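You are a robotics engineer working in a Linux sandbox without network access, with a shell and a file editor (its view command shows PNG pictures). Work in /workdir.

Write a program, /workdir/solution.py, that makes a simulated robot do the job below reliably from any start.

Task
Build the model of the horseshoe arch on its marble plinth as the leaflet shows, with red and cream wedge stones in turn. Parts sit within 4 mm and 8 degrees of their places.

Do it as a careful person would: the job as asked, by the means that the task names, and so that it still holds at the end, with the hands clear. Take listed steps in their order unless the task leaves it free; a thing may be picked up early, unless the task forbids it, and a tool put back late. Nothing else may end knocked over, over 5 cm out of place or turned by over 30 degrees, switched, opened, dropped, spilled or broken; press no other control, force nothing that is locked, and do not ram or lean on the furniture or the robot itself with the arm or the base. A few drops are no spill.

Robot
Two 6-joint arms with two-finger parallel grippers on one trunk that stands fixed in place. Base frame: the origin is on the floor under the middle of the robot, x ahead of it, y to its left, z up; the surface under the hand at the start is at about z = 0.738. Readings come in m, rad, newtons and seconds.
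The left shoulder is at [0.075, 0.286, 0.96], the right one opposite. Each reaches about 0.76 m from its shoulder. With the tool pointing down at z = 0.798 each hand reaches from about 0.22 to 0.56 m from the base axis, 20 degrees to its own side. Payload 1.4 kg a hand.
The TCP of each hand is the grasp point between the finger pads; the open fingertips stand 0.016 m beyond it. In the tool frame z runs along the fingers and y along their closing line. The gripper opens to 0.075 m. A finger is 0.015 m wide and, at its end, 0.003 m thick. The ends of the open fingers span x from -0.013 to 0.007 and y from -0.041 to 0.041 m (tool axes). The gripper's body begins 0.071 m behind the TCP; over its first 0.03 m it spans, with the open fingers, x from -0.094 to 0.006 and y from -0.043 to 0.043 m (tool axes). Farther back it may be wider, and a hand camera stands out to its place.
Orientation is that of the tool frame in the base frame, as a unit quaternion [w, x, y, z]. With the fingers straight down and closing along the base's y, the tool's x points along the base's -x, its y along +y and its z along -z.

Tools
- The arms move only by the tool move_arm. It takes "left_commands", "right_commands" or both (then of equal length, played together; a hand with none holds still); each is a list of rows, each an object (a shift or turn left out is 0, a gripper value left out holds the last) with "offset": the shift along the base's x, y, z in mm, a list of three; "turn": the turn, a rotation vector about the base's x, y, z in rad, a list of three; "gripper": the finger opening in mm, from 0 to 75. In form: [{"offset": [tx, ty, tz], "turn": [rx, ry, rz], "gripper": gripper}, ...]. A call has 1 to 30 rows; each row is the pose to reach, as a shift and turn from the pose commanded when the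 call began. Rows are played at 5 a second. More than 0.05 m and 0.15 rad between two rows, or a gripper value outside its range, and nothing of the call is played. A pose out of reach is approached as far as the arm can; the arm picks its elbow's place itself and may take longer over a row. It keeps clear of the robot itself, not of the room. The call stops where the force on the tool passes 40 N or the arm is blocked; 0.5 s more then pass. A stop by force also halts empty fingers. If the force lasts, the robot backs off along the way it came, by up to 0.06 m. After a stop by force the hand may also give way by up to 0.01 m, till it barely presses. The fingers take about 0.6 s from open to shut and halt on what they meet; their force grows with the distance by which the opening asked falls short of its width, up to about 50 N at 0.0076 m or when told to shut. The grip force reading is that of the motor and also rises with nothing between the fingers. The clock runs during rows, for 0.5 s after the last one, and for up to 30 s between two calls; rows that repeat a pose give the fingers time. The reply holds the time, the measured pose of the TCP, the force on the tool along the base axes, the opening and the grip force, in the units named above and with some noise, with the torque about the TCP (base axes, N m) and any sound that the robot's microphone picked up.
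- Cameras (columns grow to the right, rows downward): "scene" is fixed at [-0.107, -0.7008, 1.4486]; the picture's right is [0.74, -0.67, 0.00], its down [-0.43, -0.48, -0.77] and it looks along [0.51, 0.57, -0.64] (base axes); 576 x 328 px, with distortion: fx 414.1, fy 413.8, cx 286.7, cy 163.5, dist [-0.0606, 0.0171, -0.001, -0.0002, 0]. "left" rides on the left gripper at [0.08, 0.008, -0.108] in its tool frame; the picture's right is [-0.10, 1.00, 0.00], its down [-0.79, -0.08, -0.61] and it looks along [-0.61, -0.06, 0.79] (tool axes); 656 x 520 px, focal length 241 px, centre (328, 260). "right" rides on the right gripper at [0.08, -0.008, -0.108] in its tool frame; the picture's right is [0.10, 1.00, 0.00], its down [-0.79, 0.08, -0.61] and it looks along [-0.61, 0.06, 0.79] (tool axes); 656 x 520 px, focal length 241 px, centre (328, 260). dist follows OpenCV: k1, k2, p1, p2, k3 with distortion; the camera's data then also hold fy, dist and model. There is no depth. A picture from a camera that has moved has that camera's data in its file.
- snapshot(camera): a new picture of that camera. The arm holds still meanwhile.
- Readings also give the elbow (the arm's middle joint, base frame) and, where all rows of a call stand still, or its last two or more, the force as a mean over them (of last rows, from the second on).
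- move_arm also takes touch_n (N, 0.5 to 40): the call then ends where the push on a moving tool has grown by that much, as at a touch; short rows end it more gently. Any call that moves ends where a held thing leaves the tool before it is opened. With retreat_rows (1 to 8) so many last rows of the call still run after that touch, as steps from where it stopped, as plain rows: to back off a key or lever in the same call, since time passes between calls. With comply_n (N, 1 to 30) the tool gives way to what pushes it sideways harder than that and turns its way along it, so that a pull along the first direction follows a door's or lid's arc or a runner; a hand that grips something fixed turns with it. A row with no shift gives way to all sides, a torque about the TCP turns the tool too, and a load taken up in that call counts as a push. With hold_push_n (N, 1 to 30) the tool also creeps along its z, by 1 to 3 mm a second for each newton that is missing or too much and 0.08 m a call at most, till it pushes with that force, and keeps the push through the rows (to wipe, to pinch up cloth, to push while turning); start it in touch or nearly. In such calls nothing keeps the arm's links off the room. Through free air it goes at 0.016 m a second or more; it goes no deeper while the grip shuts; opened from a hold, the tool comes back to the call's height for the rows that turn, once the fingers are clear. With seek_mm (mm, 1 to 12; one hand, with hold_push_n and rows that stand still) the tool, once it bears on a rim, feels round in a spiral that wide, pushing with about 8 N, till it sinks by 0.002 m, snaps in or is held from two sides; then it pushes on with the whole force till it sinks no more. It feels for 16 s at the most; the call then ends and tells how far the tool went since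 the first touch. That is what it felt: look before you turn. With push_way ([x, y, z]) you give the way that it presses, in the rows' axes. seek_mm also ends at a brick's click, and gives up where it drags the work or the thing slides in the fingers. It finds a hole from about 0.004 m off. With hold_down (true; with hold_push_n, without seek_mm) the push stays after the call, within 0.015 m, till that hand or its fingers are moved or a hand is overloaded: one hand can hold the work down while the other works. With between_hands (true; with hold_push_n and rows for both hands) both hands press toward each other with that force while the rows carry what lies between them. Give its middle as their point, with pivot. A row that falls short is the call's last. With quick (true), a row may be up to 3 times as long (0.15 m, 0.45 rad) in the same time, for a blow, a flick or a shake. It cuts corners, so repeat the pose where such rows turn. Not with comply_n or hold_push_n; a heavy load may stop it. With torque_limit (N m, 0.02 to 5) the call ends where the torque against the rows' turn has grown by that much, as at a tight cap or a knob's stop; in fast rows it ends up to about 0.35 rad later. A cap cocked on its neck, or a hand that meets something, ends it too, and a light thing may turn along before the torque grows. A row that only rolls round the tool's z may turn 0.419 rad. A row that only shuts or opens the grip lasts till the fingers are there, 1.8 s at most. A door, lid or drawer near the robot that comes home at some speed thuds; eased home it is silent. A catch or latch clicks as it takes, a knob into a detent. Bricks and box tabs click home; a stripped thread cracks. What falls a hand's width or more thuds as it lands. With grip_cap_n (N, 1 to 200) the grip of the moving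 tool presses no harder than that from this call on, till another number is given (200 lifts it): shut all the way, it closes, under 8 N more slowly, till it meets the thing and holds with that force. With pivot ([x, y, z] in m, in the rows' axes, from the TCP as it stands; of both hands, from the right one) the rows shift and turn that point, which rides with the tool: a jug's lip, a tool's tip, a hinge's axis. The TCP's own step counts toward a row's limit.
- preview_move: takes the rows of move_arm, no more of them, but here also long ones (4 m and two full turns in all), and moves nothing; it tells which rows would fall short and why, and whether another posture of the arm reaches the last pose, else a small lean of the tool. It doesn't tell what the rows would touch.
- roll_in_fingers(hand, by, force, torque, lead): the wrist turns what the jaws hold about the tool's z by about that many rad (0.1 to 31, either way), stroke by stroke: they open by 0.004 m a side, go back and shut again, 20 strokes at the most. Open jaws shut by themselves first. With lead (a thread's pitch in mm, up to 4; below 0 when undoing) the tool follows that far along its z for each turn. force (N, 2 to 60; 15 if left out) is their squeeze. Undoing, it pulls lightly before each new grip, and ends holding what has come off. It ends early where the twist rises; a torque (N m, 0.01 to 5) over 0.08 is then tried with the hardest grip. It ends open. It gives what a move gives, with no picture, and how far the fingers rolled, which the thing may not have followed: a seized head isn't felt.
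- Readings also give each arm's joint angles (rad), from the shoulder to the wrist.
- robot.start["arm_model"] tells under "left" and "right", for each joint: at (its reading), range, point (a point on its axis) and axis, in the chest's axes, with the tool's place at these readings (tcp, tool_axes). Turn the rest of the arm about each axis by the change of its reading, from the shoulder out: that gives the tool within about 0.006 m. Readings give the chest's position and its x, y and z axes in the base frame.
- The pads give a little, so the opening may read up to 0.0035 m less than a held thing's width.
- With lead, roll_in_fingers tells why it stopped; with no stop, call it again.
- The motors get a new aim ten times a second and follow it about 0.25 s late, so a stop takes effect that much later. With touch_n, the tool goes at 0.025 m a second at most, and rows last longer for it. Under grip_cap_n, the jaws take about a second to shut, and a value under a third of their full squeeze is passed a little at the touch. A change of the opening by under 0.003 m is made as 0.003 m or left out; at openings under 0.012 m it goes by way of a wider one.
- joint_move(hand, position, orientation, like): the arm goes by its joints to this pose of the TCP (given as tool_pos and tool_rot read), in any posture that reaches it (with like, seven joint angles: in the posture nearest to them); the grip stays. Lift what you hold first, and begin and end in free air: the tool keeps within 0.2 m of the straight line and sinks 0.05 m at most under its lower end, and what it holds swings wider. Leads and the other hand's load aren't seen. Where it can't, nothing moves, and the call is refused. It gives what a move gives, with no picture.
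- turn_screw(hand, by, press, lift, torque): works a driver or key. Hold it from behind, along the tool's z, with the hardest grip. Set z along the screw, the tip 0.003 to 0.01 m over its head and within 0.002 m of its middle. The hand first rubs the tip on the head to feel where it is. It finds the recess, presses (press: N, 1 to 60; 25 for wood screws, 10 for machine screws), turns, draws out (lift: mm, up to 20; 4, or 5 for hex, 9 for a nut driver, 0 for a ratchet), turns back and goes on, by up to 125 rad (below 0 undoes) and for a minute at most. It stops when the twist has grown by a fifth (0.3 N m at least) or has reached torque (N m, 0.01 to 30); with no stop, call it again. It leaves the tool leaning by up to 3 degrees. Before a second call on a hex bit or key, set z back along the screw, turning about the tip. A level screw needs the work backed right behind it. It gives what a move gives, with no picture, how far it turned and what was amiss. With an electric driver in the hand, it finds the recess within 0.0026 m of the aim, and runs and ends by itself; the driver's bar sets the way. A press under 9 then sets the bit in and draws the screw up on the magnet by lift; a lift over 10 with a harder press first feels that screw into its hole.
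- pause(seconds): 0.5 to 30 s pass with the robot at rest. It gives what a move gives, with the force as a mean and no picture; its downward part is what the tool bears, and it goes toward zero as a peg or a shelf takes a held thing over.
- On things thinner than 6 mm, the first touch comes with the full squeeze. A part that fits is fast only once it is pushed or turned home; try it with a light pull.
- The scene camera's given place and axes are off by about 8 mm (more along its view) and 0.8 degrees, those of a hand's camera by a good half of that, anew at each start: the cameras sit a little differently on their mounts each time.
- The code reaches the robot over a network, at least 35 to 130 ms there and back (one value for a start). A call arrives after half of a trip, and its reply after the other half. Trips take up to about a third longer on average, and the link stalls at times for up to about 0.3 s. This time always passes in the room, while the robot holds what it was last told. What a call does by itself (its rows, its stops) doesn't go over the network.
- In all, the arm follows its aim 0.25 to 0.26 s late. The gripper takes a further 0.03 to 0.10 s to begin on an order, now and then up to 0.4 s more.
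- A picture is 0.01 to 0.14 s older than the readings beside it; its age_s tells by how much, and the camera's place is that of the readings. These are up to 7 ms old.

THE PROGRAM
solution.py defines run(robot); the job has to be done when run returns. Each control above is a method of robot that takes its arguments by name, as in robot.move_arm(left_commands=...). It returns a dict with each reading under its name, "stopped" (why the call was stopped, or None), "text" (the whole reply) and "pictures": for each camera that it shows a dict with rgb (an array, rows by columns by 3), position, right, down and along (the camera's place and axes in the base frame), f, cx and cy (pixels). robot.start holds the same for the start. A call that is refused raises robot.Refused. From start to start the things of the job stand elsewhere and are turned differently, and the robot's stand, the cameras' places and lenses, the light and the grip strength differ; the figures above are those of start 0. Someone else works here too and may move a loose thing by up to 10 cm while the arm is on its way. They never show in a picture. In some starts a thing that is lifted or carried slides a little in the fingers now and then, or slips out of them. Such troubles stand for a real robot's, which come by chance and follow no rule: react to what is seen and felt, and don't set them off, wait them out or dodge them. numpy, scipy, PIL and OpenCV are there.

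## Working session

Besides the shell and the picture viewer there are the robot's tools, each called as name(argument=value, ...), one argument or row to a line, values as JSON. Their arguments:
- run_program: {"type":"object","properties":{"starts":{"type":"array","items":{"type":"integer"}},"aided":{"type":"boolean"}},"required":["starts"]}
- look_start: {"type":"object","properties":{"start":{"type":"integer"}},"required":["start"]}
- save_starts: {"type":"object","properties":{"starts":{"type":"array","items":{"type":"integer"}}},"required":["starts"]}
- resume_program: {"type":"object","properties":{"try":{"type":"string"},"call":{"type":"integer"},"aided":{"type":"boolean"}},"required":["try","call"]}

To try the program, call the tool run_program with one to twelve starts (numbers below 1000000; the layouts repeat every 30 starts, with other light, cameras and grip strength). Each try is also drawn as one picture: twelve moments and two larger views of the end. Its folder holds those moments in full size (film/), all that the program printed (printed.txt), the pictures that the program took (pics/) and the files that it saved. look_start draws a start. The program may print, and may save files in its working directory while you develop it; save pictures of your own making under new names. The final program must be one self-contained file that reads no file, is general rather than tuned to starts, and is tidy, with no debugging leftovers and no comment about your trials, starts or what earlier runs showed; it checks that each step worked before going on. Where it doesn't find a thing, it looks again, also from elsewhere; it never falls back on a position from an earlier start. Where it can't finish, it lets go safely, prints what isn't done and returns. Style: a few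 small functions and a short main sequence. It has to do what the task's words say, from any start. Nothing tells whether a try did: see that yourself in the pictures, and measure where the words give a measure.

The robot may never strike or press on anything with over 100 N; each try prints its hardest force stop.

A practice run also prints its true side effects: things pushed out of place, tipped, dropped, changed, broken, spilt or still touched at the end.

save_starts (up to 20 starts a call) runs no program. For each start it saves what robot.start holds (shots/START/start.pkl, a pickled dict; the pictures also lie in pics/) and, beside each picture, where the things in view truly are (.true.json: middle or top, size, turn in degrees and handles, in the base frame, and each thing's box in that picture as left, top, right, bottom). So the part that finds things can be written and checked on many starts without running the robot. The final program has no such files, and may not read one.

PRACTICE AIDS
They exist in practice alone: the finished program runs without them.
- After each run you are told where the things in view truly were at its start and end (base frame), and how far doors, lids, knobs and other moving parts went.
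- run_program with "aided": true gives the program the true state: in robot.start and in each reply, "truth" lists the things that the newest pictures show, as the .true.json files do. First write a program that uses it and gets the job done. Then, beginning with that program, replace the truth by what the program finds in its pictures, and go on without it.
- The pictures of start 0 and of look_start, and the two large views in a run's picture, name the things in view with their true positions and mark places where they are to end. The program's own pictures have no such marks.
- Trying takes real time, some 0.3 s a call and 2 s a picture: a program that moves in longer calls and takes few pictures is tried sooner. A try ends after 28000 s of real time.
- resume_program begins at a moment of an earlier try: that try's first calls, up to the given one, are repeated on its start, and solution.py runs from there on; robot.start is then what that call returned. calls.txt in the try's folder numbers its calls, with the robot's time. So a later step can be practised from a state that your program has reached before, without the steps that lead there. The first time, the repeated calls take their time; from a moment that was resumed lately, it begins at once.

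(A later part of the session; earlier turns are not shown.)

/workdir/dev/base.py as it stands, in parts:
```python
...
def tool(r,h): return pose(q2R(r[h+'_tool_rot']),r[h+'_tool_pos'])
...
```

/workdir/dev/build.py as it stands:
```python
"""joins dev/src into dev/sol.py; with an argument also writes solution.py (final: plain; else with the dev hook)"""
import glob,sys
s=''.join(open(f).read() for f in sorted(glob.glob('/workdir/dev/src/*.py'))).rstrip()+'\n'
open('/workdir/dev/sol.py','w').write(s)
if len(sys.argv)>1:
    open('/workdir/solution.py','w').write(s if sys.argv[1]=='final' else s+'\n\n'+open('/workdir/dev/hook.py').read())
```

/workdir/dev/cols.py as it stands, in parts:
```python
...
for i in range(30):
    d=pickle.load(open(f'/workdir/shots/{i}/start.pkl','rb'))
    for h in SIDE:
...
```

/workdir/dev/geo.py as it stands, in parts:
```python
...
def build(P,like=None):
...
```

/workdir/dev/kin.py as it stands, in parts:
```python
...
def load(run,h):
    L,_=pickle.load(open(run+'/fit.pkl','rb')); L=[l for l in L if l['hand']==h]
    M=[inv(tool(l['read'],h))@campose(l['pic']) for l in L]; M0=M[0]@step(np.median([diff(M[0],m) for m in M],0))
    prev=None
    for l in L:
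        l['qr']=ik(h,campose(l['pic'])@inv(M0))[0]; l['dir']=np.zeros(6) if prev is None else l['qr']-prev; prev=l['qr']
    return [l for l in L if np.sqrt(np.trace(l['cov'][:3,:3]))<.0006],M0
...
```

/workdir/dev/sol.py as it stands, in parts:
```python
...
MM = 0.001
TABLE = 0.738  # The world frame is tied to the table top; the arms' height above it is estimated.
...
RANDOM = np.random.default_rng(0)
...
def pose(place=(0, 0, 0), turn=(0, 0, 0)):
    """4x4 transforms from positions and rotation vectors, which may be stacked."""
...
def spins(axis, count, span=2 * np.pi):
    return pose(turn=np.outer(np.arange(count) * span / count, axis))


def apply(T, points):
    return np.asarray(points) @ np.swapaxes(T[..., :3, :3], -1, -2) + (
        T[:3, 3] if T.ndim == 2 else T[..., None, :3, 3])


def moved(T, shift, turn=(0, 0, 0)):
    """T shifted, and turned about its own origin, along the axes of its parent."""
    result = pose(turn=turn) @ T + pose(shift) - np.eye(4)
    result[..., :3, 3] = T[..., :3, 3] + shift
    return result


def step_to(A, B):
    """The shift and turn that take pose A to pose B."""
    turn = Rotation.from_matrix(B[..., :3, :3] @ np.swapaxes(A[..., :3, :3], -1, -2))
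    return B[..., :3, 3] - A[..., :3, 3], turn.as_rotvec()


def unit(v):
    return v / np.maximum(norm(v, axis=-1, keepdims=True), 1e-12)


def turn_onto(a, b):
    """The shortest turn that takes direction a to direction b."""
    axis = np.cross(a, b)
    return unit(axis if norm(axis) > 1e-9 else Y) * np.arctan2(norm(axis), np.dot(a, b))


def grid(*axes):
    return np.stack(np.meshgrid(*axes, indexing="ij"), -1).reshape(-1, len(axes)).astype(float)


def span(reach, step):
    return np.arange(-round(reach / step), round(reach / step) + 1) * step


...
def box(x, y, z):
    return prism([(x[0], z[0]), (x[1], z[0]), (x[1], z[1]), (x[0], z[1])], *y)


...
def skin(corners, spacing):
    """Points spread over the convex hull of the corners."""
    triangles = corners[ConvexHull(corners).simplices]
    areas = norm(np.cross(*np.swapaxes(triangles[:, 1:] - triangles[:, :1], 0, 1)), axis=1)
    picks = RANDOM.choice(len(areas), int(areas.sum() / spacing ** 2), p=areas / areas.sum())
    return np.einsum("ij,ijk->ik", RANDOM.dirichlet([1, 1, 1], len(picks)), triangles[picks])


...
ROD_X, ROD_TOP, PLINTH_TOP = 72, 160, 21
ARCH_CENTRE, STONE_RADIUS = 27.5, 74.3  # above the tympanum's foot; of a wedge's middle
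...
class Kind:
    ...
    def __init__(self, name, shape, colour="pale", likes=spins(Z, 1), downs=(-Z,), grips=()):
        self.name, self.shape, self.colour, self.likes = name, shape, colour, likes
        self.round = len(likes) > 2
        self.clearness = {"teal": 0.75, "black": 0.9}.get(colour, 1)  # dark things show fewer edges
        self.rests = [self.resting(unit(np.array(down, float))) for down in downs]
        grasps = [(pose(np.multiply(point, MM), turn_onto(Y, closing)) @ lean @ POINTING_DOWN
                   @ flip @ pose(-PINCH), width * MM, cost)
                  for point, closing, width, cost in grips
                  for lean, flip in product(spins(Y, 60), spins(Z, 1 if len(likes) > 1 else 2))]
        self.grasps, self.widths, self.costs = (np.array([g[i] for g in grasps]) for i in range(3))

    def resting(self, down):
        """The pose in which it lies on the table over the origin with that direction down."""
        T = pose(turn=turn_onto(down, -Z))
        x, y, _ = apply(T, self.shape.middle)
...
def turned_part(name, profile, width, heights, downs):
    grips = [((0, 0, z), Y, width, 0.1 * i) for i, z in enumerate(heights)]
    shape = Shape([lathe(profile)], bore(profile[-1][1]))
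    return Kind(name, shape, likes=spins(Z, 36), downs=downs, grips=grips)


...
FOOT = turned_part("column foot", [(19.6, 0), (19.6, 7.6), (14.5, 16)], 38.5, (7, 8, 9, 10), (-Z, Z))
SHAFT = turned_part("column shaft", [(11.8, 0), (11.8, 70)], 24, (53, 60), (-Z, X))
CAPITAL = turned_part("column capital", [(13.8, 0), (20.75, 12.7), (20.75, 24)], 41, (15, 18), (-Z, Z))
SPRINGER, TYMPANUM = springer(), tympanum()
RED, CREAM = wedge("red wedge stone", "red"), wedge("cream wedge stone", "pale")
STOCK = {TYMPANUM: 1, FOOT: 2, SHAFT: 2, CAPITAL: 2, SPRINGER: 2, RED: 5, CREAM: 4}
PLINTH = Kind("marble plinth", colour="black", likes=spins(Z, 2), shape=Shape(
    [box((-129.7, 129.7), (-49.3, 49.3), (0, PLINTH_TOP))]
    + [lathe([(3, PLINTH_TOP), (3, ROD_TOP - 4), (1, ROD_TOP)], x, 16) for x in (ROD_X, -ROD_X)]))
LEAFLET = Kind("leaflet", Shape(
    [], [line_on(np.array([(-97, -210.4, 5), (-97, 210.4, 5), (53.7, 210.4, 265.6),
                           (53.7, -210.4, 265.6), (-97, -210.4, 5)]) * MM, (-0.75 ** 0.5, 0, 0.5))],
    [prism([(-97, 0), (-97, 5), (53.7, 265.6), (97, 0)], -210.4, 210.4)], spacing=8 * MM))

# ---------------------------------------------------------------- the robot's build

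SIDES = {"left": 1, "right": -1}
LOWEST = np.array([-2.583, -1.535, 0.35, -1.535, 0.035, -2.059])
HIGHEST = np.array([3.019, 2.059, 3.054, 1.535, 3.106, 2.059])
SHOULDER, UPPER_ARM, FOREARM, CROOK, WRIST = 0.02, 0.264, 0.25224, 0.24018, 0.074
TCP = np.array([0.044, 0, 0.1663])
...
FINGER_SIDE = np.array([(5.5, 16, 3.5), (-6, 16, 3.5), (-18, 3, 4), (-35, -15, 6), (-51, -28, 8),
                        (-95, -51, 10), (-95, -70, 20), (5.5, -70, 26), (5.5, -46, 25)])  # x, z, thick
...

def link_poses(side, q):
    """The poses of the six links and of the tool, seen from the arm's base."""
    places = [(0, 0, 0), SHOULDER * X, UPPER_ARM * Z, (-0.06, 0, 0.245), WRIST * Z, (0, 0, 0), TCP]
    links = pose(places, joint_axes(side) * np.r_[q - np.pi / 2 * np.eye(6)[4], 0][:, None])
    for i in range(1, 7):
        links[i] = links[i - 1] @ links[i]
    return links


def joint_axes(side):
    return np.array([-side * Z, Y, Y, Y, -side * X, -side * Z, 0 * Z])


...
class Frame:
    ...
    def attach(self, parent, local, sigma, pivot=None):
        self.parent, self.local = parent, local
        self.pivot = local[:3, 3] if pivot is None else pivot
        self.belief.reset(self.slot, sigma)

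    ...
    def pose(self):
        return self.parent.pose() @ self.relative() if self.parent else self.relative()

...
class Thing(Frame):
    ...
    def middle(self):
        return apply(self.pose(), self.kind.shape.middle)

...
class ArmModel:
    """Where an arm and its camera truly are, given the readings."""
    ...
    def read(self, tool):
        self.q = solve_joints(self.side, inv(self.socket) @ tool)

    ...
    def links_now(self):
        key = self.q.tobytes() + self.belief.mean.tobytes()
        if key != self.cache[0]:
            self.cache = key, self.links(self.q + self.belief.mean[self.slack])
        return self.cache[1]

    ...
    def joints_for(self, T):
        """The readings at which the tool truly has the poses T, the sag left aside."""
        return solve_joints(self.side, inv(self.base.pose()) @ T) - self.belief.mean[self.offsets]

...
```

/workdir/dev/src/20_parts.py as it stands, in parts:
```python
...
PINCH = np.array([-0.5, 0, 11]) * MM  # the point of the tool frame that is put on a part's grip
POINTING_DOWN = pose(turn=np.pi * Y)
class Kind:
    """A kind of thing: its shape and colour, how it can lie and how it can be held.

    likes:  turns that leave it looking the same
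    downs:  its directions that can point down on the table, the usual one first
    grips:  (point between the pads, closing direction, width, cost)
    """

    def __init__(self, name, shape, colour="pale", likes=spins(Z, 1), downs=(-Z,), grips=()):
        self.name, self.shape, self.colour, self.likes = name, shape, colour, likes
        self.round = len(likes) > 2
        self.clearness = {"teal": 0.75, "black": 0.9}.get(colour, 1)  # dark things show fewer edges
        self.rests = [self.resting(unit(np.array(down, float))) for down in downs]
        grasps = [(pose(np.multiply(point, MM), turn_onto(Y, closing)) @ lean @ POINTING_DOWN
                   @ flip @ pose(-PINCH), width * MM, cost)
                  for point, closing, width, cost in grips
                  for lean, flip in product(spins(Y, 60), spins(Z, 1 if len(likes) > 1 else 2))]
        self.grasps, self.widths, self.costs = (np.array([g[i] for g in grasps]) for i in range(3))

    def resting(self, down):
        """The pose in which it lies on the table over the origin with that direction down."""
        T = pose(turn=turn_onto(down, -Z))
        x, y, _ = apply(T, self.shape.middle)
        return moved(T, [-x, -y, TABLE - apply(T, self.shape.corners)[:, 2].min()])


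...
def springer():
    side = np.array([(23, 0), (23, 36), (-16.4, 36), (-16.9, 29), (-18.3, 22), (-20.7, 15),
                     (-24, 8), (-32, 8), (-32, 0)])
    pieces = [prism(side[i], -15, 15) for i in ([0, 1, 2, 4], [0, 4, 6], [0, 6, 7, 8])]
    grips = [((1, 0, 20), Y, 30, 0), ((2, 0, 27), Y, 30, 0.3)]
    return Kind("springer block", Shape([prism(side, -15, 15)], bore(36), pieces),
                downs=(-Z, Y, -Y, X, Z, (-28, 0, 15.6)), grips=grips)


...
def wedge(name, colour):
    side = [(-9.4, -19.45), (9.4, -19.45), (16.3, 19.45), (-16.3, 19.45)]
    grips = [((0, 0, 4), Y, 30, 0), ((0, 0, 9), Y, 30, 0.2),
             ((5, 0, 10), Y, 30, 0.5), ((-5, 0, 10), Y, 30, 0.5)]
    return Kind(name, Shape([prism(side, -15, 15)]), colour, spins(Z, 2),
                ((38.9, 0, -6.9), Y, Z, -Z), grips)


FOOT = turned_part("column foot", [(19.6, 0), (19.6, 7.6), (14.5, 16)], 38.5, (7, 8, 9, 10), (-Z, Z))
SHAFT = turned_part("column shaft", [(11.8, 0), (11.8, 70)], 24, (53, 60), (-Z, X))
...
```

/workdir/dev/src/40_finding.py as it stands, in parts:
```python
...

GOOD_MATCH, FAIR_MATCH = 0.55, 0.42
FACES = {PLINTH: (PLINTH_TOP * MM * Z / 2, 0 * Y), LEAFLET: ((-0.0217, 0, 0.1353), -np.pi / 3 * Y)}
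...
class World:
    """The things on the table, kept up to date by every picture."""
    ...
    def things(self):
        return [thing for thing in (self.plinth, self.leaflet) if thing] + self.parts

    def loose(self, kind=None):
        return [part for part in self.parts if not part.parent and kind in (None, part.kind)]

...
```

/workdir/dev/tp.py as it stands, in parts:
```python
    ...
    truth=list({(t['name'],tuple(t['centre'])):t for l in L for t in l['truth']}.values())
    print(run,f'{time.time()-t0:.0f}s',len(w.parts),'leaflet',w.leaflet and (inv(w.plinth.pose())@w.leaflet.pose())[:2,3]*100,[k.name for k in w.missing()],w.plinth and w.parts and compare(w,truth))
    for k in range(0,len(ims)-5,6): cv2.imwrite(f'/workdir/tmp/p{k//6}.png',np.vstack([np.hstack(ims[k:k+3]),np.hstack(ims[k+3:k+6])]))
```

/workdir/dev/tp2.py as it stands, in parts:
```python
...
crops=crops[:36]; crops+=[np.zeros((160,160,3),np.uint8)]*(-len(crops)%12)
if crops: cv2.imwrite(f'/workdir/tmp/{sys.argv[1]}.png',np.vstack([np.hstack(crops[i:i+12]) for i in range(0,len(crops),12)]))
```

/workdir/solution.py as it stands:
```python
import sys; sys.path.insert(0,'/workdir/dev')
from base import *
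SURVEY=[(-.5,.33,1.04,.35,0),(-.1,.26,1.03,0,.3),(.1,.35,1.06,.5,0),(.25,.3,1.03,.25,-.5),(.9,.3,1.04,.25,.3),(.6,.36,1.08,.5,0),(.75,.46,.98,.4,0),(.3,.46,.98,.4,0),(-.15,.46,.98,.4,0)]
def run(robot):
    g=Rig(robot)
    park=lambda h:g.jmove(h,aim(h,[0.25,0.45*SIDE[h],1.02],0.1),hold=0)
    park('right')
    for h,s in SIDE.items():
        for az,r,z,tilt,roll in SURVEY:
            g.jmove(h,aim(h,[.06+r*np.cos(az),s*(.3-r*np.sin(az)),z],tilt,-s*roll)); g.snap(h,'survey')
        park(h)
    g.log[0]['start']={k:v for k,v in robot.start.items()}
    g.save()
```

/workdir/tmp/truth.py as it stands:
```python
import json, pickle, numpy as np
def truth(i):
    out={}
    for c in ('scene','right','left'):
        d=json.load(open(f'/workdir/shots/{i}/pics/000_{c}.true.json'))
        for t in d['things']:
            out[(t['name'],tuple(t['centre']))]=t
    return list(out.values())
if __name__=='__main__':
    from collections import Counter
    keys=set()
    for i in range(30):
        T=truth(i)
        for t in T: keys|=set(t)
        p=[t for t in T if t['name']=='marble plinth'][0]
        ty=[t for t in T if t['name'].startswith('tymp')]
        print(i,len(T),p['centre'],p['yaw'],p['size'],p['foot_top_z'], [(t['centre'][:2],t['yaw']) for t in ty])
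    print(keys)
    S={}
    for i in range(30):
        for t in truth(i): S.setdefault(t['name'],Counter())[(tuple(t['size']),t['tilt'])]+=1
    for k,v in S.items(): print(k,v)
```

```bash
cd /workdir/dev && export OMP_NUM_THREADS=1; python - <<'E'
p='src/20_parts.py'; s=open(p).read()
a=s.index('def link_poses'); b=s.index('def joint_axes')
s=s[:a]+'''def link_poses(side, q):
    """The poses of the six links and of the tool, seen from the arm's base."""
    places = [(0, 0, 0), SHOULDER * X, UPPER_ARM * Z, (-0.06, 0, 0.245), WRIST * Z, (0, 0, 0), TCP]
    angles = (q - np.pi / 2 * np.eye(6)[4]) @ np.eye(6, 7)
    links = pose(places, joint_axes(side) * angles[..., None])
    for i in range(1, 7):
        links[..., i, :, :] = links[..., i - 1, :, :] @ links[..., i, :, :]
    return links


'''+s[b:]
s=s.replace('likes=spins(Z, 36)','likes=spins(Z, 30)')
s=s.replace('''

# ---------------------------------------------------------------- the robot's build''','''

class Seat:
    """A part's place in the plinth's frame, and the ways to bring it there.

    A way is the part's shifts from the seat on arrival, while aiming and at release, and a cost.
    """

    def __init__(self, kind, place, turn, ways):
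        self.kind, self.local, self.part = kind, pose(np.multiply(place, MM), turn), None
        self.ways = [(np.array(shifts) * MM, cost) for shifts, cost in ways]


def building_steps():
    """The seats in the leaflet's order; those of one step may be filled in any order."""
    steps, z = [], PLINTH_TOP
    for kind, height in ((FOOT, 16), (SHAFT, 70), (CAPITAL, 24), (SPRINGER, 36)):
        above = (ROD_TOP + 4 - z) * Z
        short = (2, 12, 22, 32, 42, 52, 62) if kind is FOOT else (0.5,)  # the rod may bar the palm
        ways = [([above + 16 * Z, above, gap * Z], 0.03 * gap) for gap in short]
        steps.append([Seat(kind, (s * ROD_X, 0, z), (s < 0) * np.pi * Z, ways) for s in (1, -1)])
        z += height
    steps.append([Seat(TYMPANUM, (0, 0, z - 28), 0 * Z, [([48 * Z, 32 * Z, 0 * Z], 0)])])
    for i, kind in enumerate((RED, CREAM, RED, CREAM, RED)):
        steps.append([])
        for lean in {np.radians(80 - 20 * i), np.radians(20 * i - 80)}:
            out = np.array([np.sin(lean), 0, np.cos(lean)])
            up = np.sign(lean) * np.cross(out, Y)
            ways = [([22 * out + 16 * Z, 9 * out + 3 * up, 0.7 * (out + up)], 0)]
            steps[-1].append(Seat(kind, (z - 28 + ARCH_CENTRE) * Z + STONE_RADIUS * out, lean * Y, ways))
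    return steps


# ---------------------------------------------------------------- the robot's build''')
open(p,'w').write(s)
p='src/40_finding.py'; s=open(p).read()
s=s.replace('GOOD_MATCH, FAIR_MATCH = 0.55','GOOD_MATCH, FAIR_MATCH = 0.57')
open(p,'w').write(s)
E
cat > src/50_planning.py <<'E'
# ---------------------------------------------------------------- planning

GAPE = 14 * MM  # how much wider than a part the fingers open
HOVER = 0.04
TRANSFER_COST = 3
PLATFORM = skin(box((-100, 145), (-430, 430), (790, 870)).reshape(-1, 3), 0.02)
HAND_BALLS = np.array([(x, y, -83, 12) for x in (-83, -64, -44, -24, -5) for y in (-40, -20, 0, 20, 40)]
                      + [(x, 0, -73, 3) for x in range(-92, 5, 5)]
                      + [(-44, 0, z, 34) for z in (-115, -145, -175)]
                      + [(x, 0, -124, 12) for x in (0, 20, 40, 60)]
                      + [(86, y, -117, 19) for y in (-20, 0, 20)]) * MM


def finger_balls(width, opening):
    """Points (x, y, z, radius) on the fingers in all places from one opening to the other."""
    corners = np.roll(FINGER_SIDE, 1, 0)[:7] * MM
    line = np.concatenate([np.linspace(a, b, int(norm(b - a) / (4 * MM)) + 1, endpoint=False)
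                           for a, b in zip(corners, corners[1:])])
    x, z, thick = line[(line[:, 1] > -0.016) | (np.arange(len(line)) % 2 == 0)].T
    layers = np.linspace(width / 2 + 0 * thick, opening / 2 + thick, 3)
    return np.concatenate([np.c_[x, s * y, z, 2 * MM * (z < -0.016)] for y in layers for s in (1, -1)])


def arm_balls(links):
    """Centres and radii of balls round the forearm and the wrist."""
    places = {2: [(-0.03, 0, 0), (-0.06, 0, 0.06), (-0.06, 0, 0.11), (-0.06, 0, 0.16), (-0.06, 0, 0.2)],
              3: [(0, 0, 0), (-0.04, 0, 0.035), (-0.062, 0, WRIST)]}
    centres = np.concatenate([apply(links[:, i], points) for i, points in places.items()], 1)
    return centres, np.full(centres.shape[1], 0.044)


def leeway(q):
    return np.minimum(q - LOWEST, HIGHEST - q).min(-1)


class Room:
    """What an arm must not touch."""

    def __init__(self, things, other_arm=None):
        points = [PLATFORM] + [apply(thing.pose(), thing.kind.shape.skin) for thing in things]
        if other_arm:
            links = other_arm.links_now()
            centres = np.r_[arm_balls(links[None])[0][0], apply(links[-1], HAND_BALLS[:, :3]), links[:, :3, 3]]
            points.append((centres[:, None] + 0.05 * unit(RANDOM.normal(size=(60, 3)))).reshape(-1, 3))
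        self.tree = cKDTree(np.concatenate(points), balanced_tree=False)

    def clearance(self, links, balls, enough):
        """For each posture, the gap between the room and the arm with these balls on its tool."""
        groups = [arm_balls(links)] + [(apply(links[:, -1], b[:, :3]), b[:, 3]) for b in (HAND_BALLS, balls)]
        gap = np.full(len(links), float(enough))
        for centres, radii in groups:
            distance = self.tree.query(centres, distance_upper_bound=enough + radii.max())[0]
            height = (centres[..., 2] - TABLE) * np.where(radii > 0, 1, 2.2)  # fingertips may go lower
            gap = np.minimum(gap, (np.minimum(distance, height) - radii).min(1))
        return gap


def route(arm, room, start, goal, balls):
    """Joint postures from start to goal, by way of a raised posture near each, or None."""
    def raised(q):
        T = arm.links(q)[-1]
        inward = unit((arm.socket - T)[:3, 3] * (1, 1, 0))
        shifts = grid([0.03, 0.07, 0.12, 0.18, 0.25, 0.32], [0, 0.12]) @ [Z, inward]
        return [q, *arm.joints_for(moved(T, shifts)).clip(LOWEST + 0.08, HIGHEST - 0.08)]

    def leg(a, b):
        ends = base @ link_poses(arm.side, np.array([a, b]))
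        length = norm(ends[0, -1, :3, 3] - ends[1, -1, :3, 3]) + 0.1 * norm(b - a)
        links = base @ link_poses(arm.side, np.linspace(a, b, int(length / 0.012) + 2))
        gap = room.clearance(links, balls, 0.035)
        floor = np.clip(min(gap[0] if a is start else 1, gap[-1] if b is goal else 1) - 1.5 * MM, None, 8 * MM)
        return length * (1 + 25 * np.mean((1 - gap / 0.035) ** 2)) if gap.min() > floor else np.inf

    base, best = arm.base.pose(), (np.inf, None)
    firsts, lasts = [(leg(start, a), a) for a in raised(start)], [(leg(b, goal), b) for b in raised(goal)]
    for (up, a), (down, b) in sorted(product(firsts, lasts), key=lambda pair: pair[0][0] + pair[1][0]):
        if up + down + 0.2 * norm(b - a) < best[0]:
            best = min(best, (up + leg(a, b) + down, [start, a, b, goal]), key=lambda way: way[0])
    return best[1]


class Station:
    """A pose at which a part is taken or left, with the cost of each arm and grasp there."""

    def __init__(self, kind, T, arms, room, shifts=(HOVER * Z, 0 * Z), cost=0, owner=None):
        self.kind, self.pose, self.arms, self.room = kind, T, arms, room
        self.shifts, self.owner, self.checked = np.array(shifts), owner, False
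        tools = T @ kind.likes @ kind.grasps[:, None]
        steep = tools[..., 2, 2] < (0.3 if isinstance(owner, Seat) else -0.45)
        if isinstance(owner, Seat):
            steep &= kind.square[:, None]
        tilt = np.arccos(-tools[..., 2, 2].clip(-1, 1))
        self.costs = np.full((len(arms), *steep.shape), np.inf, np.float32)
        for costs, arm in zip(self.costs, arms):
            free = leeway(arm.joints_for(self.path(tools[steep]))).min(0)
            costs[steep] = np.where(free > 0.04, 2 * np.exp(-free.clip(0) / 0.1), np.inf)
        self.costs += cost + TRANSFER_COST / 2 + kind.costs[:, None] + 0.4 * tilt ** 2

    def path(self, tools):
        return tools + (pose(self.shifts) - np.eye(4))[:, None]

    def check(self):
        """Adds what it costs to come near other things."""
        self.checked = True
        for (costs, arm), width in product(zip(self.costs, self.arms), set(self.kind.widths)):
            grasp, like = np.nonzero(np.isfinite(costs) & (self.kind.widths == width)[:, None])
            if len(grasp):
                q = arm.joints_for(self.path(self.pose @ self.kind.likes[like] @ self.kind.grasps[grasp]))
                links = arm.base.pose() @ link_poses(arm.side, q.reshape(-1, 6))
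                gap = self.room.clearance(links, finger_balls(width, width + GAPE), 12 * MM)
                gap = gap.reshape(q.shape[:2]).min(0)
                costs[grasp, like] += np.where(gap > 2.5 * MM, 2.5 * (1 - gap / (12 * MM)) ** 3, np.inf)

    def hold(self, choice):
        """The arm, the tool's pose in the part's frame, and the width, for a choice of grasp."""
        arm, grasp = np.unravel_index(choice, self.costs.shape[:2])
        like = self.kind.likes[self.costs[arm, grasp].argmin()]
        return self.arms[arm], like @ self.kind.grasps[grasp], self.kind.widths[grasp]


def cheapest_chain(layers):
    """The cheapest way through one station of each layer, as cost, stations and grasps."""
    tables = {id(layer): np.array([station.costs.min(2).ravel() for station in layer]) for layer in layers}
    while True:
        total, trail = np.zeros(len(layers[0])), []
        for before, after in zip(layers, layers[1:]):
            taken = total[:, None] + tables[id(before)]
            left = taken.min(0) + tables[id(after)]
            total = left.min(1)
            trail.append((taken.argmin(0), left.argmin(1)))
        if np.isinf(total.min()):
            return np.inf, [], []
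        picks, choices = [total.argmin()], []
        for origin, choice in reversed(trail):
            choices.insert(0, choice[picks[0]])
            picks.insert(0, origin[choices[0]])
        if all(layer[i].checked for layer, i in zip(layers, picks)):
            return total.min(), [layer[i] for layer, i in zip(layers, picks)], choices
        for layer, i in zip(layers, picks):
            if not layer[i].checked:
                layer[i].check()
                tables[id(layer)][i] = layer[i].costs.min(2).ravel()


def free_spots(world, kind):
    """Roomy places on the table, among those over which the things were laid out."""
    cells = world.cells[::3, ::3, :2].reshape(-1, 2)
    sides = ConvexHull(world.ground).equations
    inside = -(cells @ sides[:, :2].T + sides[:, 2]).max(1)
    points = np.concatenate([apply(t.pose(), t.kind.shape.skin[::4]) for t in world.things()] + [PLATFORM])
    room = np.minimum(cKDTree(points[:, :2]).query(cells)[0], np.where(inside > 0, inside + 0.05, 0))
    spots = []
    while len(spots) < 22 and room.max() > np.abs(kind.shape.corners[:, :2]).max() + 0.016:
        spots.append(np.r_[cells[room.argmax()], 0])
        room[norm(cells - spots[-1][:2], axis=1) < 0.07] = 0
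    return spots


def plan_transfer(world, arms, seats):
    """The stations and grasps by which a loose part gets to one of the seats."""
    kind, room = seats[0].kind, Room(world.things())
    sources = [Station(kind, part.pose(), arms, Room([t for t in world.things() if t is not part]), owner=part)
               for part in world.loose(kind)]
    goals = [Station(kind, world.plinth.pose() @ seat.local, arms, room, *way, seat)
             for seat in seats for way in seat.ways]
    best, stops = cheapest_chain([sources, goals]), []
    for count in (1, 2, 3):
        if best[0] > (count + 1.5) * TRANSFER_COST:
            stops = stops or [Station(kind, pose(spot) @ heading @ rest, arms, room, cost=cost)
                              for spot in free_spots(world, kind) for rest, cost in kind.stops
                              for heading in spins(Z, 1 if kind.round else 12)]
            if stops:
                best = min(best, cheapest_chain([sources, *[stops] * count, goals]), key=lambda plan: plan[0])
    return best


E
python - <<'E'
p='/workdir/dev/src/20_parts.py'; s=open(p).read()
s=s.replace('''for i in range(3))

    def resting''','''for i in range(3))
        self.square = self.costs < 1
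        self.stops = [(self.rests[0], 0)]

    def resting''')
open(p,'w').write(s)
E
cat > tplan.py <<'E'
"""kinematic simulation of the planner on saved starts"""
import sys,pickle,time; sys.path[:0]=['/workdir/dev','/workdir/tmp']
from sol import *
from truth import truth
KINDS={k.name:k for k in STOCK}
def make(i):
    rng=np.random.default_rng(i%30); T=truth(i); w=World(); st=pickle.load(open(f'/workdir/shots/{i}/start.pkl','rb'))
    arms=[ArmModel(w.belief,h,st) for h in SIDES]
    p=[t for t in T if 'plinth' in t['name']][0]
    for a in arms: w.belief.mean[a.base.slot[2]]=TABLE-p['foot_top_z'][0]
    P=pose(p['centre'][:2]+[TABLE],np.radians(p['yaw']%180-180)*Z); w.plinth=Thing(w.belief,PLINTH,P,0)
    across, along = span(0.72, 0.004), span(0.38, 0.004); w.cells = apply(P, grid(across, along, [0.014])).reshape(len(across), -1, 3)
    for t in T:
        if t['name'] in KINDS:
            k=KINDS[t['name']]; w.parts.append(Thing(w.belief,k,pose(t['centre'][:2]+[0],np.radians(t['yaw']+180*rng.integers(2)*('wedge' in k.name))*Z)@k.rests[0],0))
    pts=lambda:np.concatenate([apply(t.pose(),t.kind.shape.skin[::5])[:,:2] for t in w.things()])
    tree=cKDTree(pts())
    for n in range(999):
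        L=P@pose((rng.uniform(-.16,.16),rng.uniform(.167,.3+n*.0002),0),np.pi/2*Z)
        if tree.query(apply(L,LEAFLET.shape.skin[::9])[:,:2])[0].min()>.018: break
    w.leaflet=Thing(w.belief,LEAFLET,L,0)
    for k,n in STOCK.items():
        while len(w.loose(k))<n:
            c=apply(P,(rng.uniform(-.35,.35),rng.uniform(-.16,.08),0))
            if cKDTree(pts()).query(c[:2])[0]>.045: w.parts.append(Thing(w.belief,k,pose((*c[:2],0),np.radians(p['yaw']+rng.uniform(-30,30)+180*rng.integers(2))*Z)@k.rests[0],0))
    w.ground=np.concatenate([[t.middle()[:2] for t in w.parts],apply(P,PLINTH.shape.corners)[:,:2]])
    return w,arms
if __name__=='__main__':
  for i in map(int,sys.argv[1:]):
    w,arms=make(i); t0=time.time(); s=''; tot=0
    for step in building_steps():
        while (todo:=[x for x in step if not x.part]):
            cost,st,ch=plan_transfer(w,arms,todo); k=todo[0].kind; n=k.name.replace('column ','')[:2]
            if not st:
                part=min(w.loose(k),key=lambda p:p.middle()[0]); seat=todo[0]; S=Station(k,part.pose(),arms,Room([t for t in w.things() if t is not part])); a=np.isfinite(S.costs).sum(); S.check()
                G=Station(k,w.plinth.pose()@seat.local,arms,Room(w.things()),*seat.ways[-1],seat); b=np.isfinite(G.costs).sum(); G.check()
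                s+=f" FAIL-{n}{np.round(part.middle()[:2],2)}(src {a}>{np.isfinite(S.costs).sum()} seat z{seat.local[2,3]*1000:.0f} {b}>{np.isfinite(G.costs).sum()})"
            else:
                part,seat=st[0].owner,st[-1].owner; tot+=len(ch)
                if cost-3*len(ch)>4.5 or len(ch)>2: s+=f" {n}x{len(ch)}:{cost-3*len(ch):.1f}"
            seat.part=part; part.attach(w.plinth,seat.local,0)
    print(i,f'{time.time()-t0:.0f}s',tot,s,flush=True)
E
python build.py; python tplan.py 0 1 2
```

```text
0 26s 20 
1 22s 20 
2 25s 20  FAIL-sp[ 0.49 -0.14](src 24>18 seat z131 20>0) FAIL-re[ 0.33 -0.13](src 136>92 seat z179 41>0) FAIL-re[0.72 0.31](src 4>0 seat z241 43>1)
```

```bash
cd /workdir/dev && export OMP_NUM_THREADS=1; python -m cProfile -s tottime tplan.py 0 | head -22 | cut -c1-150; python -c "import scipy,numpy;print(scipy.__version__,numpy.__version__)"
```

```text
0 26s 20 
         1106042 function calls (1090880 primitive calls) in 26.884 seconds

   Ordered by: internal time

   ncalls  tottime  percall  cumtime  percall filename:lineno(function)
      108   24.226    0.224   24.537    0.227 sol.py:936(clearance)
       56    0.521    0.009    0.812    0.014 sol.py:928(__init__)
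    10333    0.358    0.000    0.358    0.000 {method 'reduce' of 'numpy.ufunc' objects}
     1792    0.303    0.000    0.306    0.000 sol.py:41(apply)
     1330    0.258    0.000    0.408    0.000 sol.py:319(solve_joints)
     8162    0.098    0.000    0.166    0.000 sol.py:28(pose)
      610    0.060    0.000    0.643    0.001 sol.py:974(__init__)
     1328    0.049    0.000    0.507    0.000 sol.py:485(joints_for)
     2734    0.043    0.000    0.122    0.000 numeric.py:1556(cross)
       58    0.041    0.001   24.765    0.427 sol.py:991(check)
    64/61    0.041    0.001    0.043    0.001 {built-in method _imp.create_dynamic}
      363    0.033    0.000    0.033    0.000 {built-in method marshal.loads}
        2    0.029    0.014    0.040    0.020 sol.py:1034(free_spots)
    16622    0.026    0.000    0.041    0.000 numeric.py:1420(normalize_axis_tuple)
      108    0.022    0.000    0.059    0.001 sol.py:305(link_poses)
        1    0.022    0.022    0.041    0.041 tplan.py:6(make)
1.16.1 2.3.5
```

```bash
cd /workdir/dev && export OMP_NUM_THREADS=1; python - <<'E'
p='src/50_planning.py'; s=open(p).read()
a=s.index('        groups = [arm_balls(links)]'); b=s.index('def route')
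s=s[:a]+'''        gap = np.full(len(links), float(enough))
        for group in (HAND_BALLS[-10:], None, HAND_BALLS[25:-10], HAND_BALLS[:25], balls[::5], balls):
            for some in np.array_split(np.flatnonzero(gap > 0), len(gap) // 500 + 1):
                centres, radii = arm_balls(links[some]) if group is None else (
                    apply(links[some, -1], group[:, :3]), group[:, 3])
                distance = self.tree.query(centres, eps=0.03, distance_upper_bound=enough + radii.max())[0]
                height = (centres[..., 2] - TABLE) * np.where(radii > 0, 1, 2.2)  # fingertips may go lower
                gap[some] = np.minimum(gap[some], (np.minimum(distance, height) - radii).min(1))
        return gap.clip(min=0)


'''+s[b:]
s=s.replace('balanced_tree=False)','leafsize=32)')
open(p,'w').write(s)
p='src/20_parts.py'; s=open(p).read()
s=s.replace('likes=spins(Z, 30)','likes=spins(Z, 24)').replace('(7, 8, 9, 10)','(7.5, 8.7, 9.8)').replace('(2, 12, 22, 32, 42, 52, 62)','(2, 20, 35, 48, 60)')
open(p,'w').write(s)
E
python build.py; python tplan.py 0 2 4 6 8 10 12 14 16 18 20 22 24 26 58 34 65 74 > /tmp/o1 2>&1 & python tplan.py 1 3 5 7 9 11 13 15 17 19 21 23 25 27 29 37 51 55 57 > /tmp/o2 2>&1; wait; cat /tmp/o1 /tmp/o2 | sort -n
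```

```text
0 11s 20 
1 14s 20 
2 9s 20  FAIL-sp[ 0.49 -0.14](src 24>18 seat z131 20>0) FAIL-re[ 0.33 -0.13](src 136>92 seat z179 41>0) FAIL-re[0.72 0.31](src 4>0 seat z241 43>1)
3 11s 18  FAIL-re[ 0.37 -0.08](src 175>142 seat z223 114>39)
4 13s 18  FAIL-cr[0.41 0.23](src 167>85 seat z204 96>43) FAIL-re[ 0.58 -0.15](src 71>51 seat z241 90>0)
5 15s 21 
6 11s 18  FAIL-re[0.61 0.31](src 0>0 seat z223 83>33) FAIL-re[0.64 0.17](src 0>0 seat z241 92>3)
7 11s 19  FAIL-sp[0.65 0.41](src 0>0 seat z131 72>53)
8 13s 20  FAIL-cr[0.62 0.14](src 0>0 seat z236 67>17)
9 14s 20 
10 11s 14  FAIL-fo[0.75 0.34](src 24>0 seat z21 611>383) FAIL-sp[0.46 0.31](src 58>40 seat z131 16>0) FAIL-ty[0.63 0.39](src 20>19 seat z139 31>21) FAIL-re[0.44 0.16](src 143>56 seat z179 36>0) FAIL-cr[0.44 0.24](src 167>89 seat z204 63>31) FAIL-cr[0.45 0.09](src 113>16 seat z204 32>0) FAIL-re[ 0.59 -0.15](src 3>0 seat z241 46>0)
11 14s 20  FAIL-sp[0.64 0.35](src 14>0 seat z131 27>11)
12 12s 20 
13 10s 15  FAIL-re[0.38 0.12](src 143>72 seat z179 32>0) FAIL-cr[ 0.47 -0.25](src 136>48 seat z204 28>0) FAIL-re[ 0.42 -0.08](src 181>55 seat z223 29>0) FAIL-re[0.44 0.21](src 88>68 seat z241 72>0)
14 15s 24  FAIL-re[0.63 0.11](src 4>0 seat z241 52>6)
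15 11s 18  FAIL-cr[0.44 0.25](src 160>83 seat z204 96>51) FAIL-re[0.55 0.21](src 133>32 seat z241 85>0)
16 12s 18  FAIL-cr[ 0.37 -0.26](src 159>112 seat z204 111>52)
17 12s 20 
18 12s 22 
19 11s 19  FAIL-ty[0.69 0.51](src 0>0 seat z139 51>50)
20 10s 21 
21 9s 8  FAIL-sp[ 0.5  -0.59](src 0>0 seat z131 0>0) FAIL-sp[ 0.74 -0.04](src 2>0 seat z131 30>12) FAIL-ty[ 0.56 -0.02](src 24>24 seat z139 0>0) FAIL-re[ 0.36 -0.4 ](src 140>97 seat z179 0>0) FAIL-cr[ 0.44 -0.54](src 127>44 seat z204 0>0) FAIL-re[ 0.37 -0.28](src 126>92 seat z223 0>0) FAIL-re[ 0.6  -0.08](src 0>0 seat z223 0>0) FAIL-cr[ 0.48 -0.7 ](src 0>0 seat z236 0>0) FAIL-cr[ 0.54 -0.12](src 61>8 seat z236 0>0) FAIL-re[ 0.62 -0.15](src 0>0 seat z241 0>0)
22 11s 20 
23 11s 21 
24 10s 18  FAIL-cr[0.29 0.05](src 173>128 seat z204 35>1) FAIL-re[ 0.38 -0.06](src 141>28 seat z241 90>0)
25 9s 10  FAIL-sp[ 0.68 -0.07](src 8>4 seat z131 25>14) FAIL-sp[0.69 0.22](src 8>0 seat z131 10>0) FAIL-ty[0.64 0.41](src 12>12 seat z139 16>12) FAIL-re[0.46 0.41](src 93>58 seat z179 36>20) FAIL-re[ 0.49 -0.19](src 74>54 seat z179 20>0) FAIL-cr[0.46 0.33](src 132>101 seat z204 28>11) FAIL-cr[ 0.49 -0.1 ](src 167>109 seat z204 20>0) FAIL-re[0.49 0.04](src 109>0 seat z223 20>0) FAIL-cr[ 0.58 -0.12](src 12>0 seat z236 31>0) FAIL-re[0.7 0.3](src 0>0 seat z241 29>0)
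26 13s 19 
27 11s 19  FAIL-re[0.66 0.38](src 0>0 seat z241 51>0)
29 12s 20  FAIL-sp[ 0.74 -0.24](src 0>0 seat z131 76>59)
34 15s 17  FAIL-cr[ 0.38 -0.29](src 145>104 seat z204 72>28) FAIL-cr[0.46 0.17](src 160>85 seat z204 89>33) FAIL-cr[0.62 0.32](src 0>0 seat z236 65>1) FAIL-re[ 0.62 -0.2 ](src 26>12 seat z241 54>0)
37 9s 15  FAIL-re[ 0.46 -0.61](src 36>0 seat z223 0>0) FAIL-cr[ 0.38 -0.25](src 164>81 seat z236 0>0) FAIL-cr[ 0.4  -0.62](src 76>8 seat z236 0>0) FAIL-re[ 0.55 -0.17](src 85>58 seat z241 0>0)
51 10s 19  FAIL-sp[0.71 0.26](src 6>0 seat z131 58>44)
55 9s 18  FAIL-sp[0.59 0.22](src 18>0 seat z131 71>52) FAIL-re[0.6 0.3](src 0>0 seat z241 102>1)
57 8s 17  FAIL-re[0.65 0.28](src 0>0 seat z241 99>2)
58 10s 18  FAIL-sp[ 0.63 -0.28](src 0>0 seat z131 64>46)
65 9s 11  FAIL-fo[ 0.68 -0.04](src 51>0 seat z21 478>257) FAIL-fo[ 0.76 -0.16](src 6>0 seat z21 492>287) FAIL-ca[ 0.79 -0.33](src 0>0 seat z107 319>222) FAIL-sp[ 0.65 -0.32](src 8>6 seat z131 12>0) FAIL-ty[0.42 0.3 ](src 76>73 seat z139 19>17) FAIL-re[ 0.48 -0.05](src 156>73 seat z179 24>0) FAIL-cr[0.45 0.11](src 161>133 seat z204 20>0) FAIL-cr[ 0.56 -0.2 ](src 41>33 seat z204 67>32) FAIL-re[ 0.49 -0.12](src 134>51 seat z223 20>0) FAIL-re[0.66 0.2 ](src 0>0 seat z241 36>0)
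74 11s 19  FAIL-sp[0.76 0.38](src 0>0 seat z131 20>2) FAIL-re[0.62 0.15](src 0>0 seat z223 51>36) FAIL-re[0.7  0.12](src 0>0 seat z241 48>3)
```

```bash
cd /workdir/dev && export OMP_NUM_THREADS=1; python - <<'E'
p='src/20_parts.py'; s=open(p).read()
a=s.index('    grips:  (point'); b=s.index('    def resting')
s=s[:a]+'''    grips:  (point between the pads, closing direction, width, cost); those that cost
            2 or more only serve to bring it to a better place on the table
    """

    def __init__(self, name, shape, colour="pale", likes=spins(Z, 1), downs=(-Z,), grips=()):
        self.name, self.shape, self.colour, self.likes = name, shape, colour, likes
        self.round = len(likes) > 2
        self.clearness = {"teal": 0.75, "black": 0.9}.get(colour, 1)  # dark things show fewer edges
        self.rests = [self.resting(unit(np.array(down, float))) for down in downs]
        grasps = [(pose(np.multiply(point, MM), turn_onto(Y, closing)) @ lean @ POINTING_DOWN
                   @ flip @ pose(-PINCH), width * MM, cost)
                  for point, closing, width, cost in grips
                  for lean, flip in product(spins(Y, 60), spins(Z, 1 if len(likes) > 1 else 2))]
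        self.grasps, self.widths, self.costs = (np.array([g[i] for g in grasps]) for i in range(3))

'''+s[b:]
s=s.replace('''    grips = [((1, 0, 20), Y, 30, 0), ((2, 0, 27), Y, 30, 0.3)]
''','''    grips = [((1, 0, 20), Y, 30, 0), ((2, 0, 28), Y, 30, 0.3), ((3, 0, 31), X, 40.5, 1.5)]
''')
s=s.replace('''    grips = [((0, 0, 4), Y, 30, 0), ((0, 0, 9), Y, 30, 0.2),
             ((5, 0, 10), Y, 30, 0.5), ((-5, 0, 10), Y, 30, 0.5)]
''','''    grips = [((0, 0, 4), Y, 30, 0), ((0, 0, 9), Y, 30, 0.2)]
    for s in (1, -1):
        grips += [((5 * s, 0, 11), Y, 30, 0.5), ((8 * s, 0, 14), Y, 30, 1), ((3 * s, 0, 0), Z, 38.9, 2),
                  ((3 * s, 0, 0), -Z, 38.9, 2)]
''').replace('((38.9, 0, -6.9), Y, Z, -Z)','((38.9, 0, -6.9), -Z, Y, Z)')
s=s.replace('''            ways = [([22 * out + 16 * Z, 9 * out + 3 * up, 0.7 * (out + up)], 0)]
''','''            ways = [([13 * out + 10 * Z, 9 * out + 3 * up, gap * out + 0.7 * up], 0.3 * gap)
                    for gap in ((0.7, 2.5, 4) if i > 2 else (0.7,))]
''').replace('[above + 16 * Z,','[above + 10 * Z,').replace('[48 * Z, 32 * Z','[42 * Z, 31 * Z')
open(p,'w').write(s)
p='src/50_planning.py'; s=open(p).read()
s=s.replace('kind.square[:, None]','kind.costs[:, None] < 2').replace('''arms, room, cost=cost)
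                              for spot in free_spots(world, kind) for rest, cost in kind.stops''','''arms, room, cost=i)
                              for spot in free_spots(world, kind)
                              for i, rest in enumerate(kind.rests[:2 if kind in (RED, CREAM) else 1])''')
open(p,'w').write(s)
E
python build.py; cat > tmap.py <<'E'
from tplan import *
w,arms=make(0)
for a in arms: w.belief.mean[a.base.slot[2]]=0
w.leaflet=None
for yaw in map(int,sys.argv[1:]):
  print('yaw',yaw,'   y=-.4..0.4 step .08')
  for x in (.42,.46,.5,.54,.58):
    row=[]
    for y in np.arange(-.4,.41,.08):
        w.parts=[]; w.belief.free=list(np.arange(6*56).reshape(-1,6))[33:]; w.plinth.attach(None,pose((x,y,TABLE),np.radians(yaw-90)*Z),0); bad=''
        for n,step in enumerate(building_steps()):
            room=Room(w.things())
            for seat in step:
                if n>=3:
                    G=Station(seat.kind,w.plinth.pose()@seat.local,arms,room,*seat.ways[-1],seat); G.check()
                    if not np.isfinite(G.costs).any(): bad+='   ST1234K'[n]
                w.parts.append(Thing(w.belief,seat.kind,seat.local,0,w.plinth))
        row.append(''.join(dict.fromkeys(bad)) or '.')
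    print(x,' '.join(f'{r:7}' for r in row))
E
python tmap.py 0 20 > /tmp/o1 & python tmap.py 10 35 > /tmp/o2; wait; cat /tmp/o1 /tmp/o2
```

```text
yaw 0    y=-.4..0.4 step .08
0.42 .       K       .       .       .       .       .       .       .       K       .      
0.46 4K      4K      3K      .       .       .       .       .       3K      4K      4K     
0.5 34K     T34K    234K    3       .       .       .       3       3K      T34K    234K   
0.54 T1234K  T1234K  1234K   123K    .       .       .       23K     1234K   T234K   T1234K 
0.58 T1234K  T1234K  T1234K  1234K   123K    K       123K    1234K   T1234K  T1234K  T1234K 
yaw 20    y=-.4..0.4 step .08
0.42 .       .       .       .       .       .       .       .       .       .       4K     
0.46 .       .       .       .       .       .       .       .       .       .       34K    
0.5 .       .       K       23      1       .       .       .       .       .       T234K  
0.54 .       .       34K     123     12      1       .       .       .       34K     T1234K 
0.58 1       12      1234K   123K    123     12      12      1       1       T1234K  T1234K 
yaw 10    y=-.4..0.4 step .08
0.42 .       .       .       .       .       .       .       .       .       K       4K     
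0.46 .       K       .       .       .       .       .       .       .       34K     T34K   
0.5 .       K       23K     123     12      .       .       .       .       T34K    T234K  
0.54 .       T34K    1234K   123K    123     12      .       .       34K     T1234K  T1234K 
0.58 1234K   T1234K  T1234K  1234K   123K    123     12      12      T1234K  T1234K  T1234K 
yaw 35    y=-.4..0.4 step .08
0.42 .       .       .       .       .       .       .       .       .       .       .      
0.46 .       .       .       .       .       .       .       .       .       .       .      
0.5 .       .       .       .       1       1       .       .       .       .       .      
0.54 .       .       .       1       12      1       1       .       .       .       .      
0.58 1       1       1       123K    123     12      1       1       1       1       12     
```

```bash
cd /workdir/dev && export OMP_NUM_THREADS=1; python - <<'E'
p='src/50_planning.py'; s=open(p).read()
a=s.index('class Room'); b=s.index('def route')
s=s[:a]+'''def surface(things):
    return np.concatenate([PLATFORM] + [apply(thing.pose(), thing.kind.shape.skin) for thing in things])


def arm_surface(arm):
    links = arm.links_now()
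    centres = np.r_[arm_balls(links[None])[0][0], apply(links[-1], HAND_BALLS[:, :3]), links[:, :3, 3]]
    return (centres[:, None] + 0.05 * unit(RANDOM.normal(size=(60, 3)))).reshape(-1, 3)


class Room:
    """What an arm must not touch: the table, and surfaces given as points."""

    def __init__(self, *surfaces):
        self.tree = cKDTree(np.concatenate(surfaces), leafsize=32)

    def clearance(self, links, balls, enough):
        """For each posture, the gap between the room and the arm with these balls on its tool.

        Where the tool is the only link given, only the hand is checked.
        """
        gap = np.full(len(links), float(enough))
        hand = [HAND_BALLS[-10:], HAND_BALLS[25:-10], HAND_BALLS[:25], balls[::5], balls]
        for group in [None] * (links.shape[1] > 1) + hand:
            for some in np.array_split(np.flatnonzero(gap > 0), len(gap) // 500 + 1):
                centres, radii = arm_balls(links[some]) if group is None else (
                    apply(links[some, -1], group[:, :3]), group[:, 3])
                distance = self.tree.query(centres, eps=0.03, distance_upper_bound=enough + radii.max())[0]
                height = (centres[..., 2] - TABLE) * np.where(radii > 0, 1, 2.2)  # fingertips may go lower
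                gap[some] = np.minimum(gap[some], (np.minimum(distance, height) - radii).min(1))
        return gap.clip(min=0)


'''+s[b:]
s=s.replace("points = np.concatenate([apply(t.pose(), t.kind.shape.skin[::4]) for t in world.things()] + [PLATFORM])","points = np.r_[surface(world.things()), keep_clear][::3]")
s=s.replace("def free_spots(world, kind):","def free_spots(world, kind, keep_clear=PLATFORM):")
s=s.replace("Room(world.things())","Room(surface(world.things()))").replace("Room([t for t in world.things() if t is not part])","Room(surface(t for t in world.things() if t is not part))")
s+='''def free_grasps(steps):
    """For each seat from the springers on, the tool poses that the model itself leaves free."""
    ground = pose((1, 0, TABLE))
    built, result = [apply(ground, PLINTH.shape.skin)], []
    for step in steps:
        room = Room(*built)
        for seat in step:
            kind = seat.kind
            built.append(apply(ground @ seat.local, kind.shape.skin))
            if not kind.round:
                tools = (seat.local @ kind.likes @ kind.grasps[kind.costs < 1.2, None]).reshape(-1, 4, 4)
                tools = tools + (pose(seat.ways[-1][0]) - np.eye(4))[:, None]
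                balls = finger_balls(kind.widths[0], kind.widths[0] + GAPE)
                gap = room.clearance(ground @ tools[-1, :, None], balls, 4 * MM)
                result.append(tools[0, (gap > 3 * MM) & (tools[0, :, 2, 2] < 0.3)])
    return result


def sweep(start, goal):
    """Points of the table that the plinth passes over between two poses."""
    slab = PLINTH.shape.skin[PLINTH.shape.skin[:, 2] < 2 * MM][::3]
    return np.linspace(apply(start, slab), apply(goal, slab), 5)[1:].reshape(-1, 3)


def plan_stand(world, arms, grasps, home):
    """A pose near home in which the arms reach all seats of the plinth, or None if it may stay."""
    def awkwardness(T):
        return sum(8 / (0.1 + sum((leeway(arm.joints_for(T @ tools)) > 0.07).sum() for arm in arms)) ** 1.5
                   for tools in grasps)

    now = world.plinth.pose()
    best = (awkwardness(now) - 1.5, None)
    if best[0] > 0:
        leaflet = cKDTree(surface([world.leaflet])[:, :2])
        for x, y, turn in grid(span(0.044, 0.011), span(0.044, 0.022), span(0.36, 0.06)):
            T = moved(home, (x, y, 0), turn * Z)
            if x < 0.005 and np.hypot(x, y) < 0.045 and leaflet.query(sweep(now, T)[:, :2])[0].min() > 0.008:
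                cost = awkwardness(T) + abs(turn) + 5 * abs(y) + 0.4 * len(in_the_way(world, sweep(now, T)))
                best = min(best, (cost, T), key=lambda stand: stand[0])
    return best[1]


def in_the_way(world, points):
    tree = cKDTree(points[:, :2])
    return [part for part in world.loose()
            if tree.query(apply(part.pose(), part.kind.shape.corners)[:, :2])[0].min() < 0.006]


'''
open(p,'w').write(s)
p='tplan.py'; s=open(p).read()
s=s.replace("Room(w.things())","Room(surface(w.things()))").replace("Room([t for t in w.things() if t is not part])","Room(surface(t for t in w.things() if t is not part))")
s=s.replace("""s=''; tot=0
""","""s=''; tot=0
    P=w.plinth.pose(); T=plan_stand(w,arms,free_grasps(building_steps()),P)
    if T is not None:
        d,r=step_to(P,T); way=in_the_way(w,sweep(P,T)); s+=f' DRAG{np.round(d[:2]*1000)} {r[2]:.2f} way{len(way)}'
        for p in way: p.attach(None,moved(p.pose(),(free_spots(w,p.kind,sweep(P,T))[0]-p.middle())*(1,1,0)),0)
        w.plinth.attach(None,T,0)
""").replace('''{np.round(part.middle()[:2],2)}(''','''{np.round(part.middle()[:2],2)} {np.degrees(np.arctan2(part.pose()[1,1],part.pose()[0,1])-np.arctan2(part.middle()[1]-.3*np.sign(part.middle()[1]),part.middle()[0]-.06))%180-90:.0f}deg(''')
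open(p,'w').write(s)
E
cat > tall.sh <<'E'
cd /workdir/dev; export OMP_NUM_THREADS=1; python build.py; python tplan.py 0 2 4 6 8 10 12 14 16 18 20 22 24 26 58 34 65 74 > /tmp/o1 2>&1 & python tplan.py 1 3 5 7 9 11 13 15 17 19 21 23 25 27 29 37 51 55 57 > /tmp/o2 2>&1; wait; cat /tmp/o1 /tmp/o2 | sort -n | cut -c1-260
E
bash tall.sh
```

```text
0 15s 19 
1 20s 20 
2 36s 20  DRAG[-33.  22.] -0.30 way0 rex2:6.1 FAIL-re[0.72 0.31] 52deg(src 10>0 seat z241 170>9)
3 22s 20 
4 20s 20  DRAG[-44.   0.] 0.12 way0
5 21s 21 
6 27s 21  rex2:5.1 rex2:7.9
7 18s 20 
8 35s 21  crx2:8.5
9 14s 19 
10 26s 22  DRAG[-44.   0.] 0.30 way2 FAIL-fo[0.75 0.34] 69deg(src 24>0 seat z21 874>704) rex2:5.4 FAIL-cr[0.67 0.11] -59deg(src 12>0 seat z236 121>44) rex2:8.0
11 25s 20  FAIL-sp[0.64 0.35] -28deg(src 25>0 seat z131 62>46)
12 15s 19 
13 19s 21  DRAG[-11.   0.] -0.24 way0
14 36s 26  rex2:7.7
15 17s 20 
16 11s 19 
17 17s 19 
18 17s 22 
19 15s 19  FAIL-ty[0.69 0.51] -59deg(src 0>0 seat z139 52>51)
20 13s 19 
21 40s 23  DRAG[-33.  22.] -0.36 way0 FAIL-sp[ 0.74 -0.04] 14deg(src 2>0 seat z131 76>76) rex2:4.9 rex3:7.7 crx2:7.7 rex2:7.7
22 17s 20 
23 14s 19 
24 15s 19  DRAG[-22.   0.] -0.18 way0
25 31s 26  DRAG[-44.   0.] 0.18 way2 spx1:5.0 crx2:5.0 rex3:3.2 crx2:9.4 rex2:9.1
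26 18s 19 
27 39s 21  DRAG[-22.   0.] 0.24 way0 rex3:7.7 rex2:8.0
29 17s 22  spx2:4.7
34 23s 21  DRAG[-44.   0.] -0.00 way0 crx2:5.4
37 32s 22  DRAG[-44.   0.] 0.18 way0 rex2:7.3
51 12s 21 
55 19s 22  rex2:7.5
57 21s 19  rex2:7.8
58 11s 18 
65 19s 20  DRAG[-22.  22.] -0.06 way0 FAIL-fo[ 0.68 -0.04] 44deg(src 51>0 seat z21 544>346) FAIL-fo[ 0.76 -0.16] -52deg(src 6>0 seat z21 572>353) FAIL-ca[ 0.79 -0.33] 44deg(src 0>0 seat z107 369>300) rex2:4.6 FAIL-re[0.66 0.2 ] 77deg(src 20>6 seat z241 75>0)
74 38s 24  DRAG[-33. -22.] 0.24 way0 FAIL-sp[0.76 0.38] -45deg(src 0>0 seat z131 51>33) rex2:8.1 rex2:8.2
```

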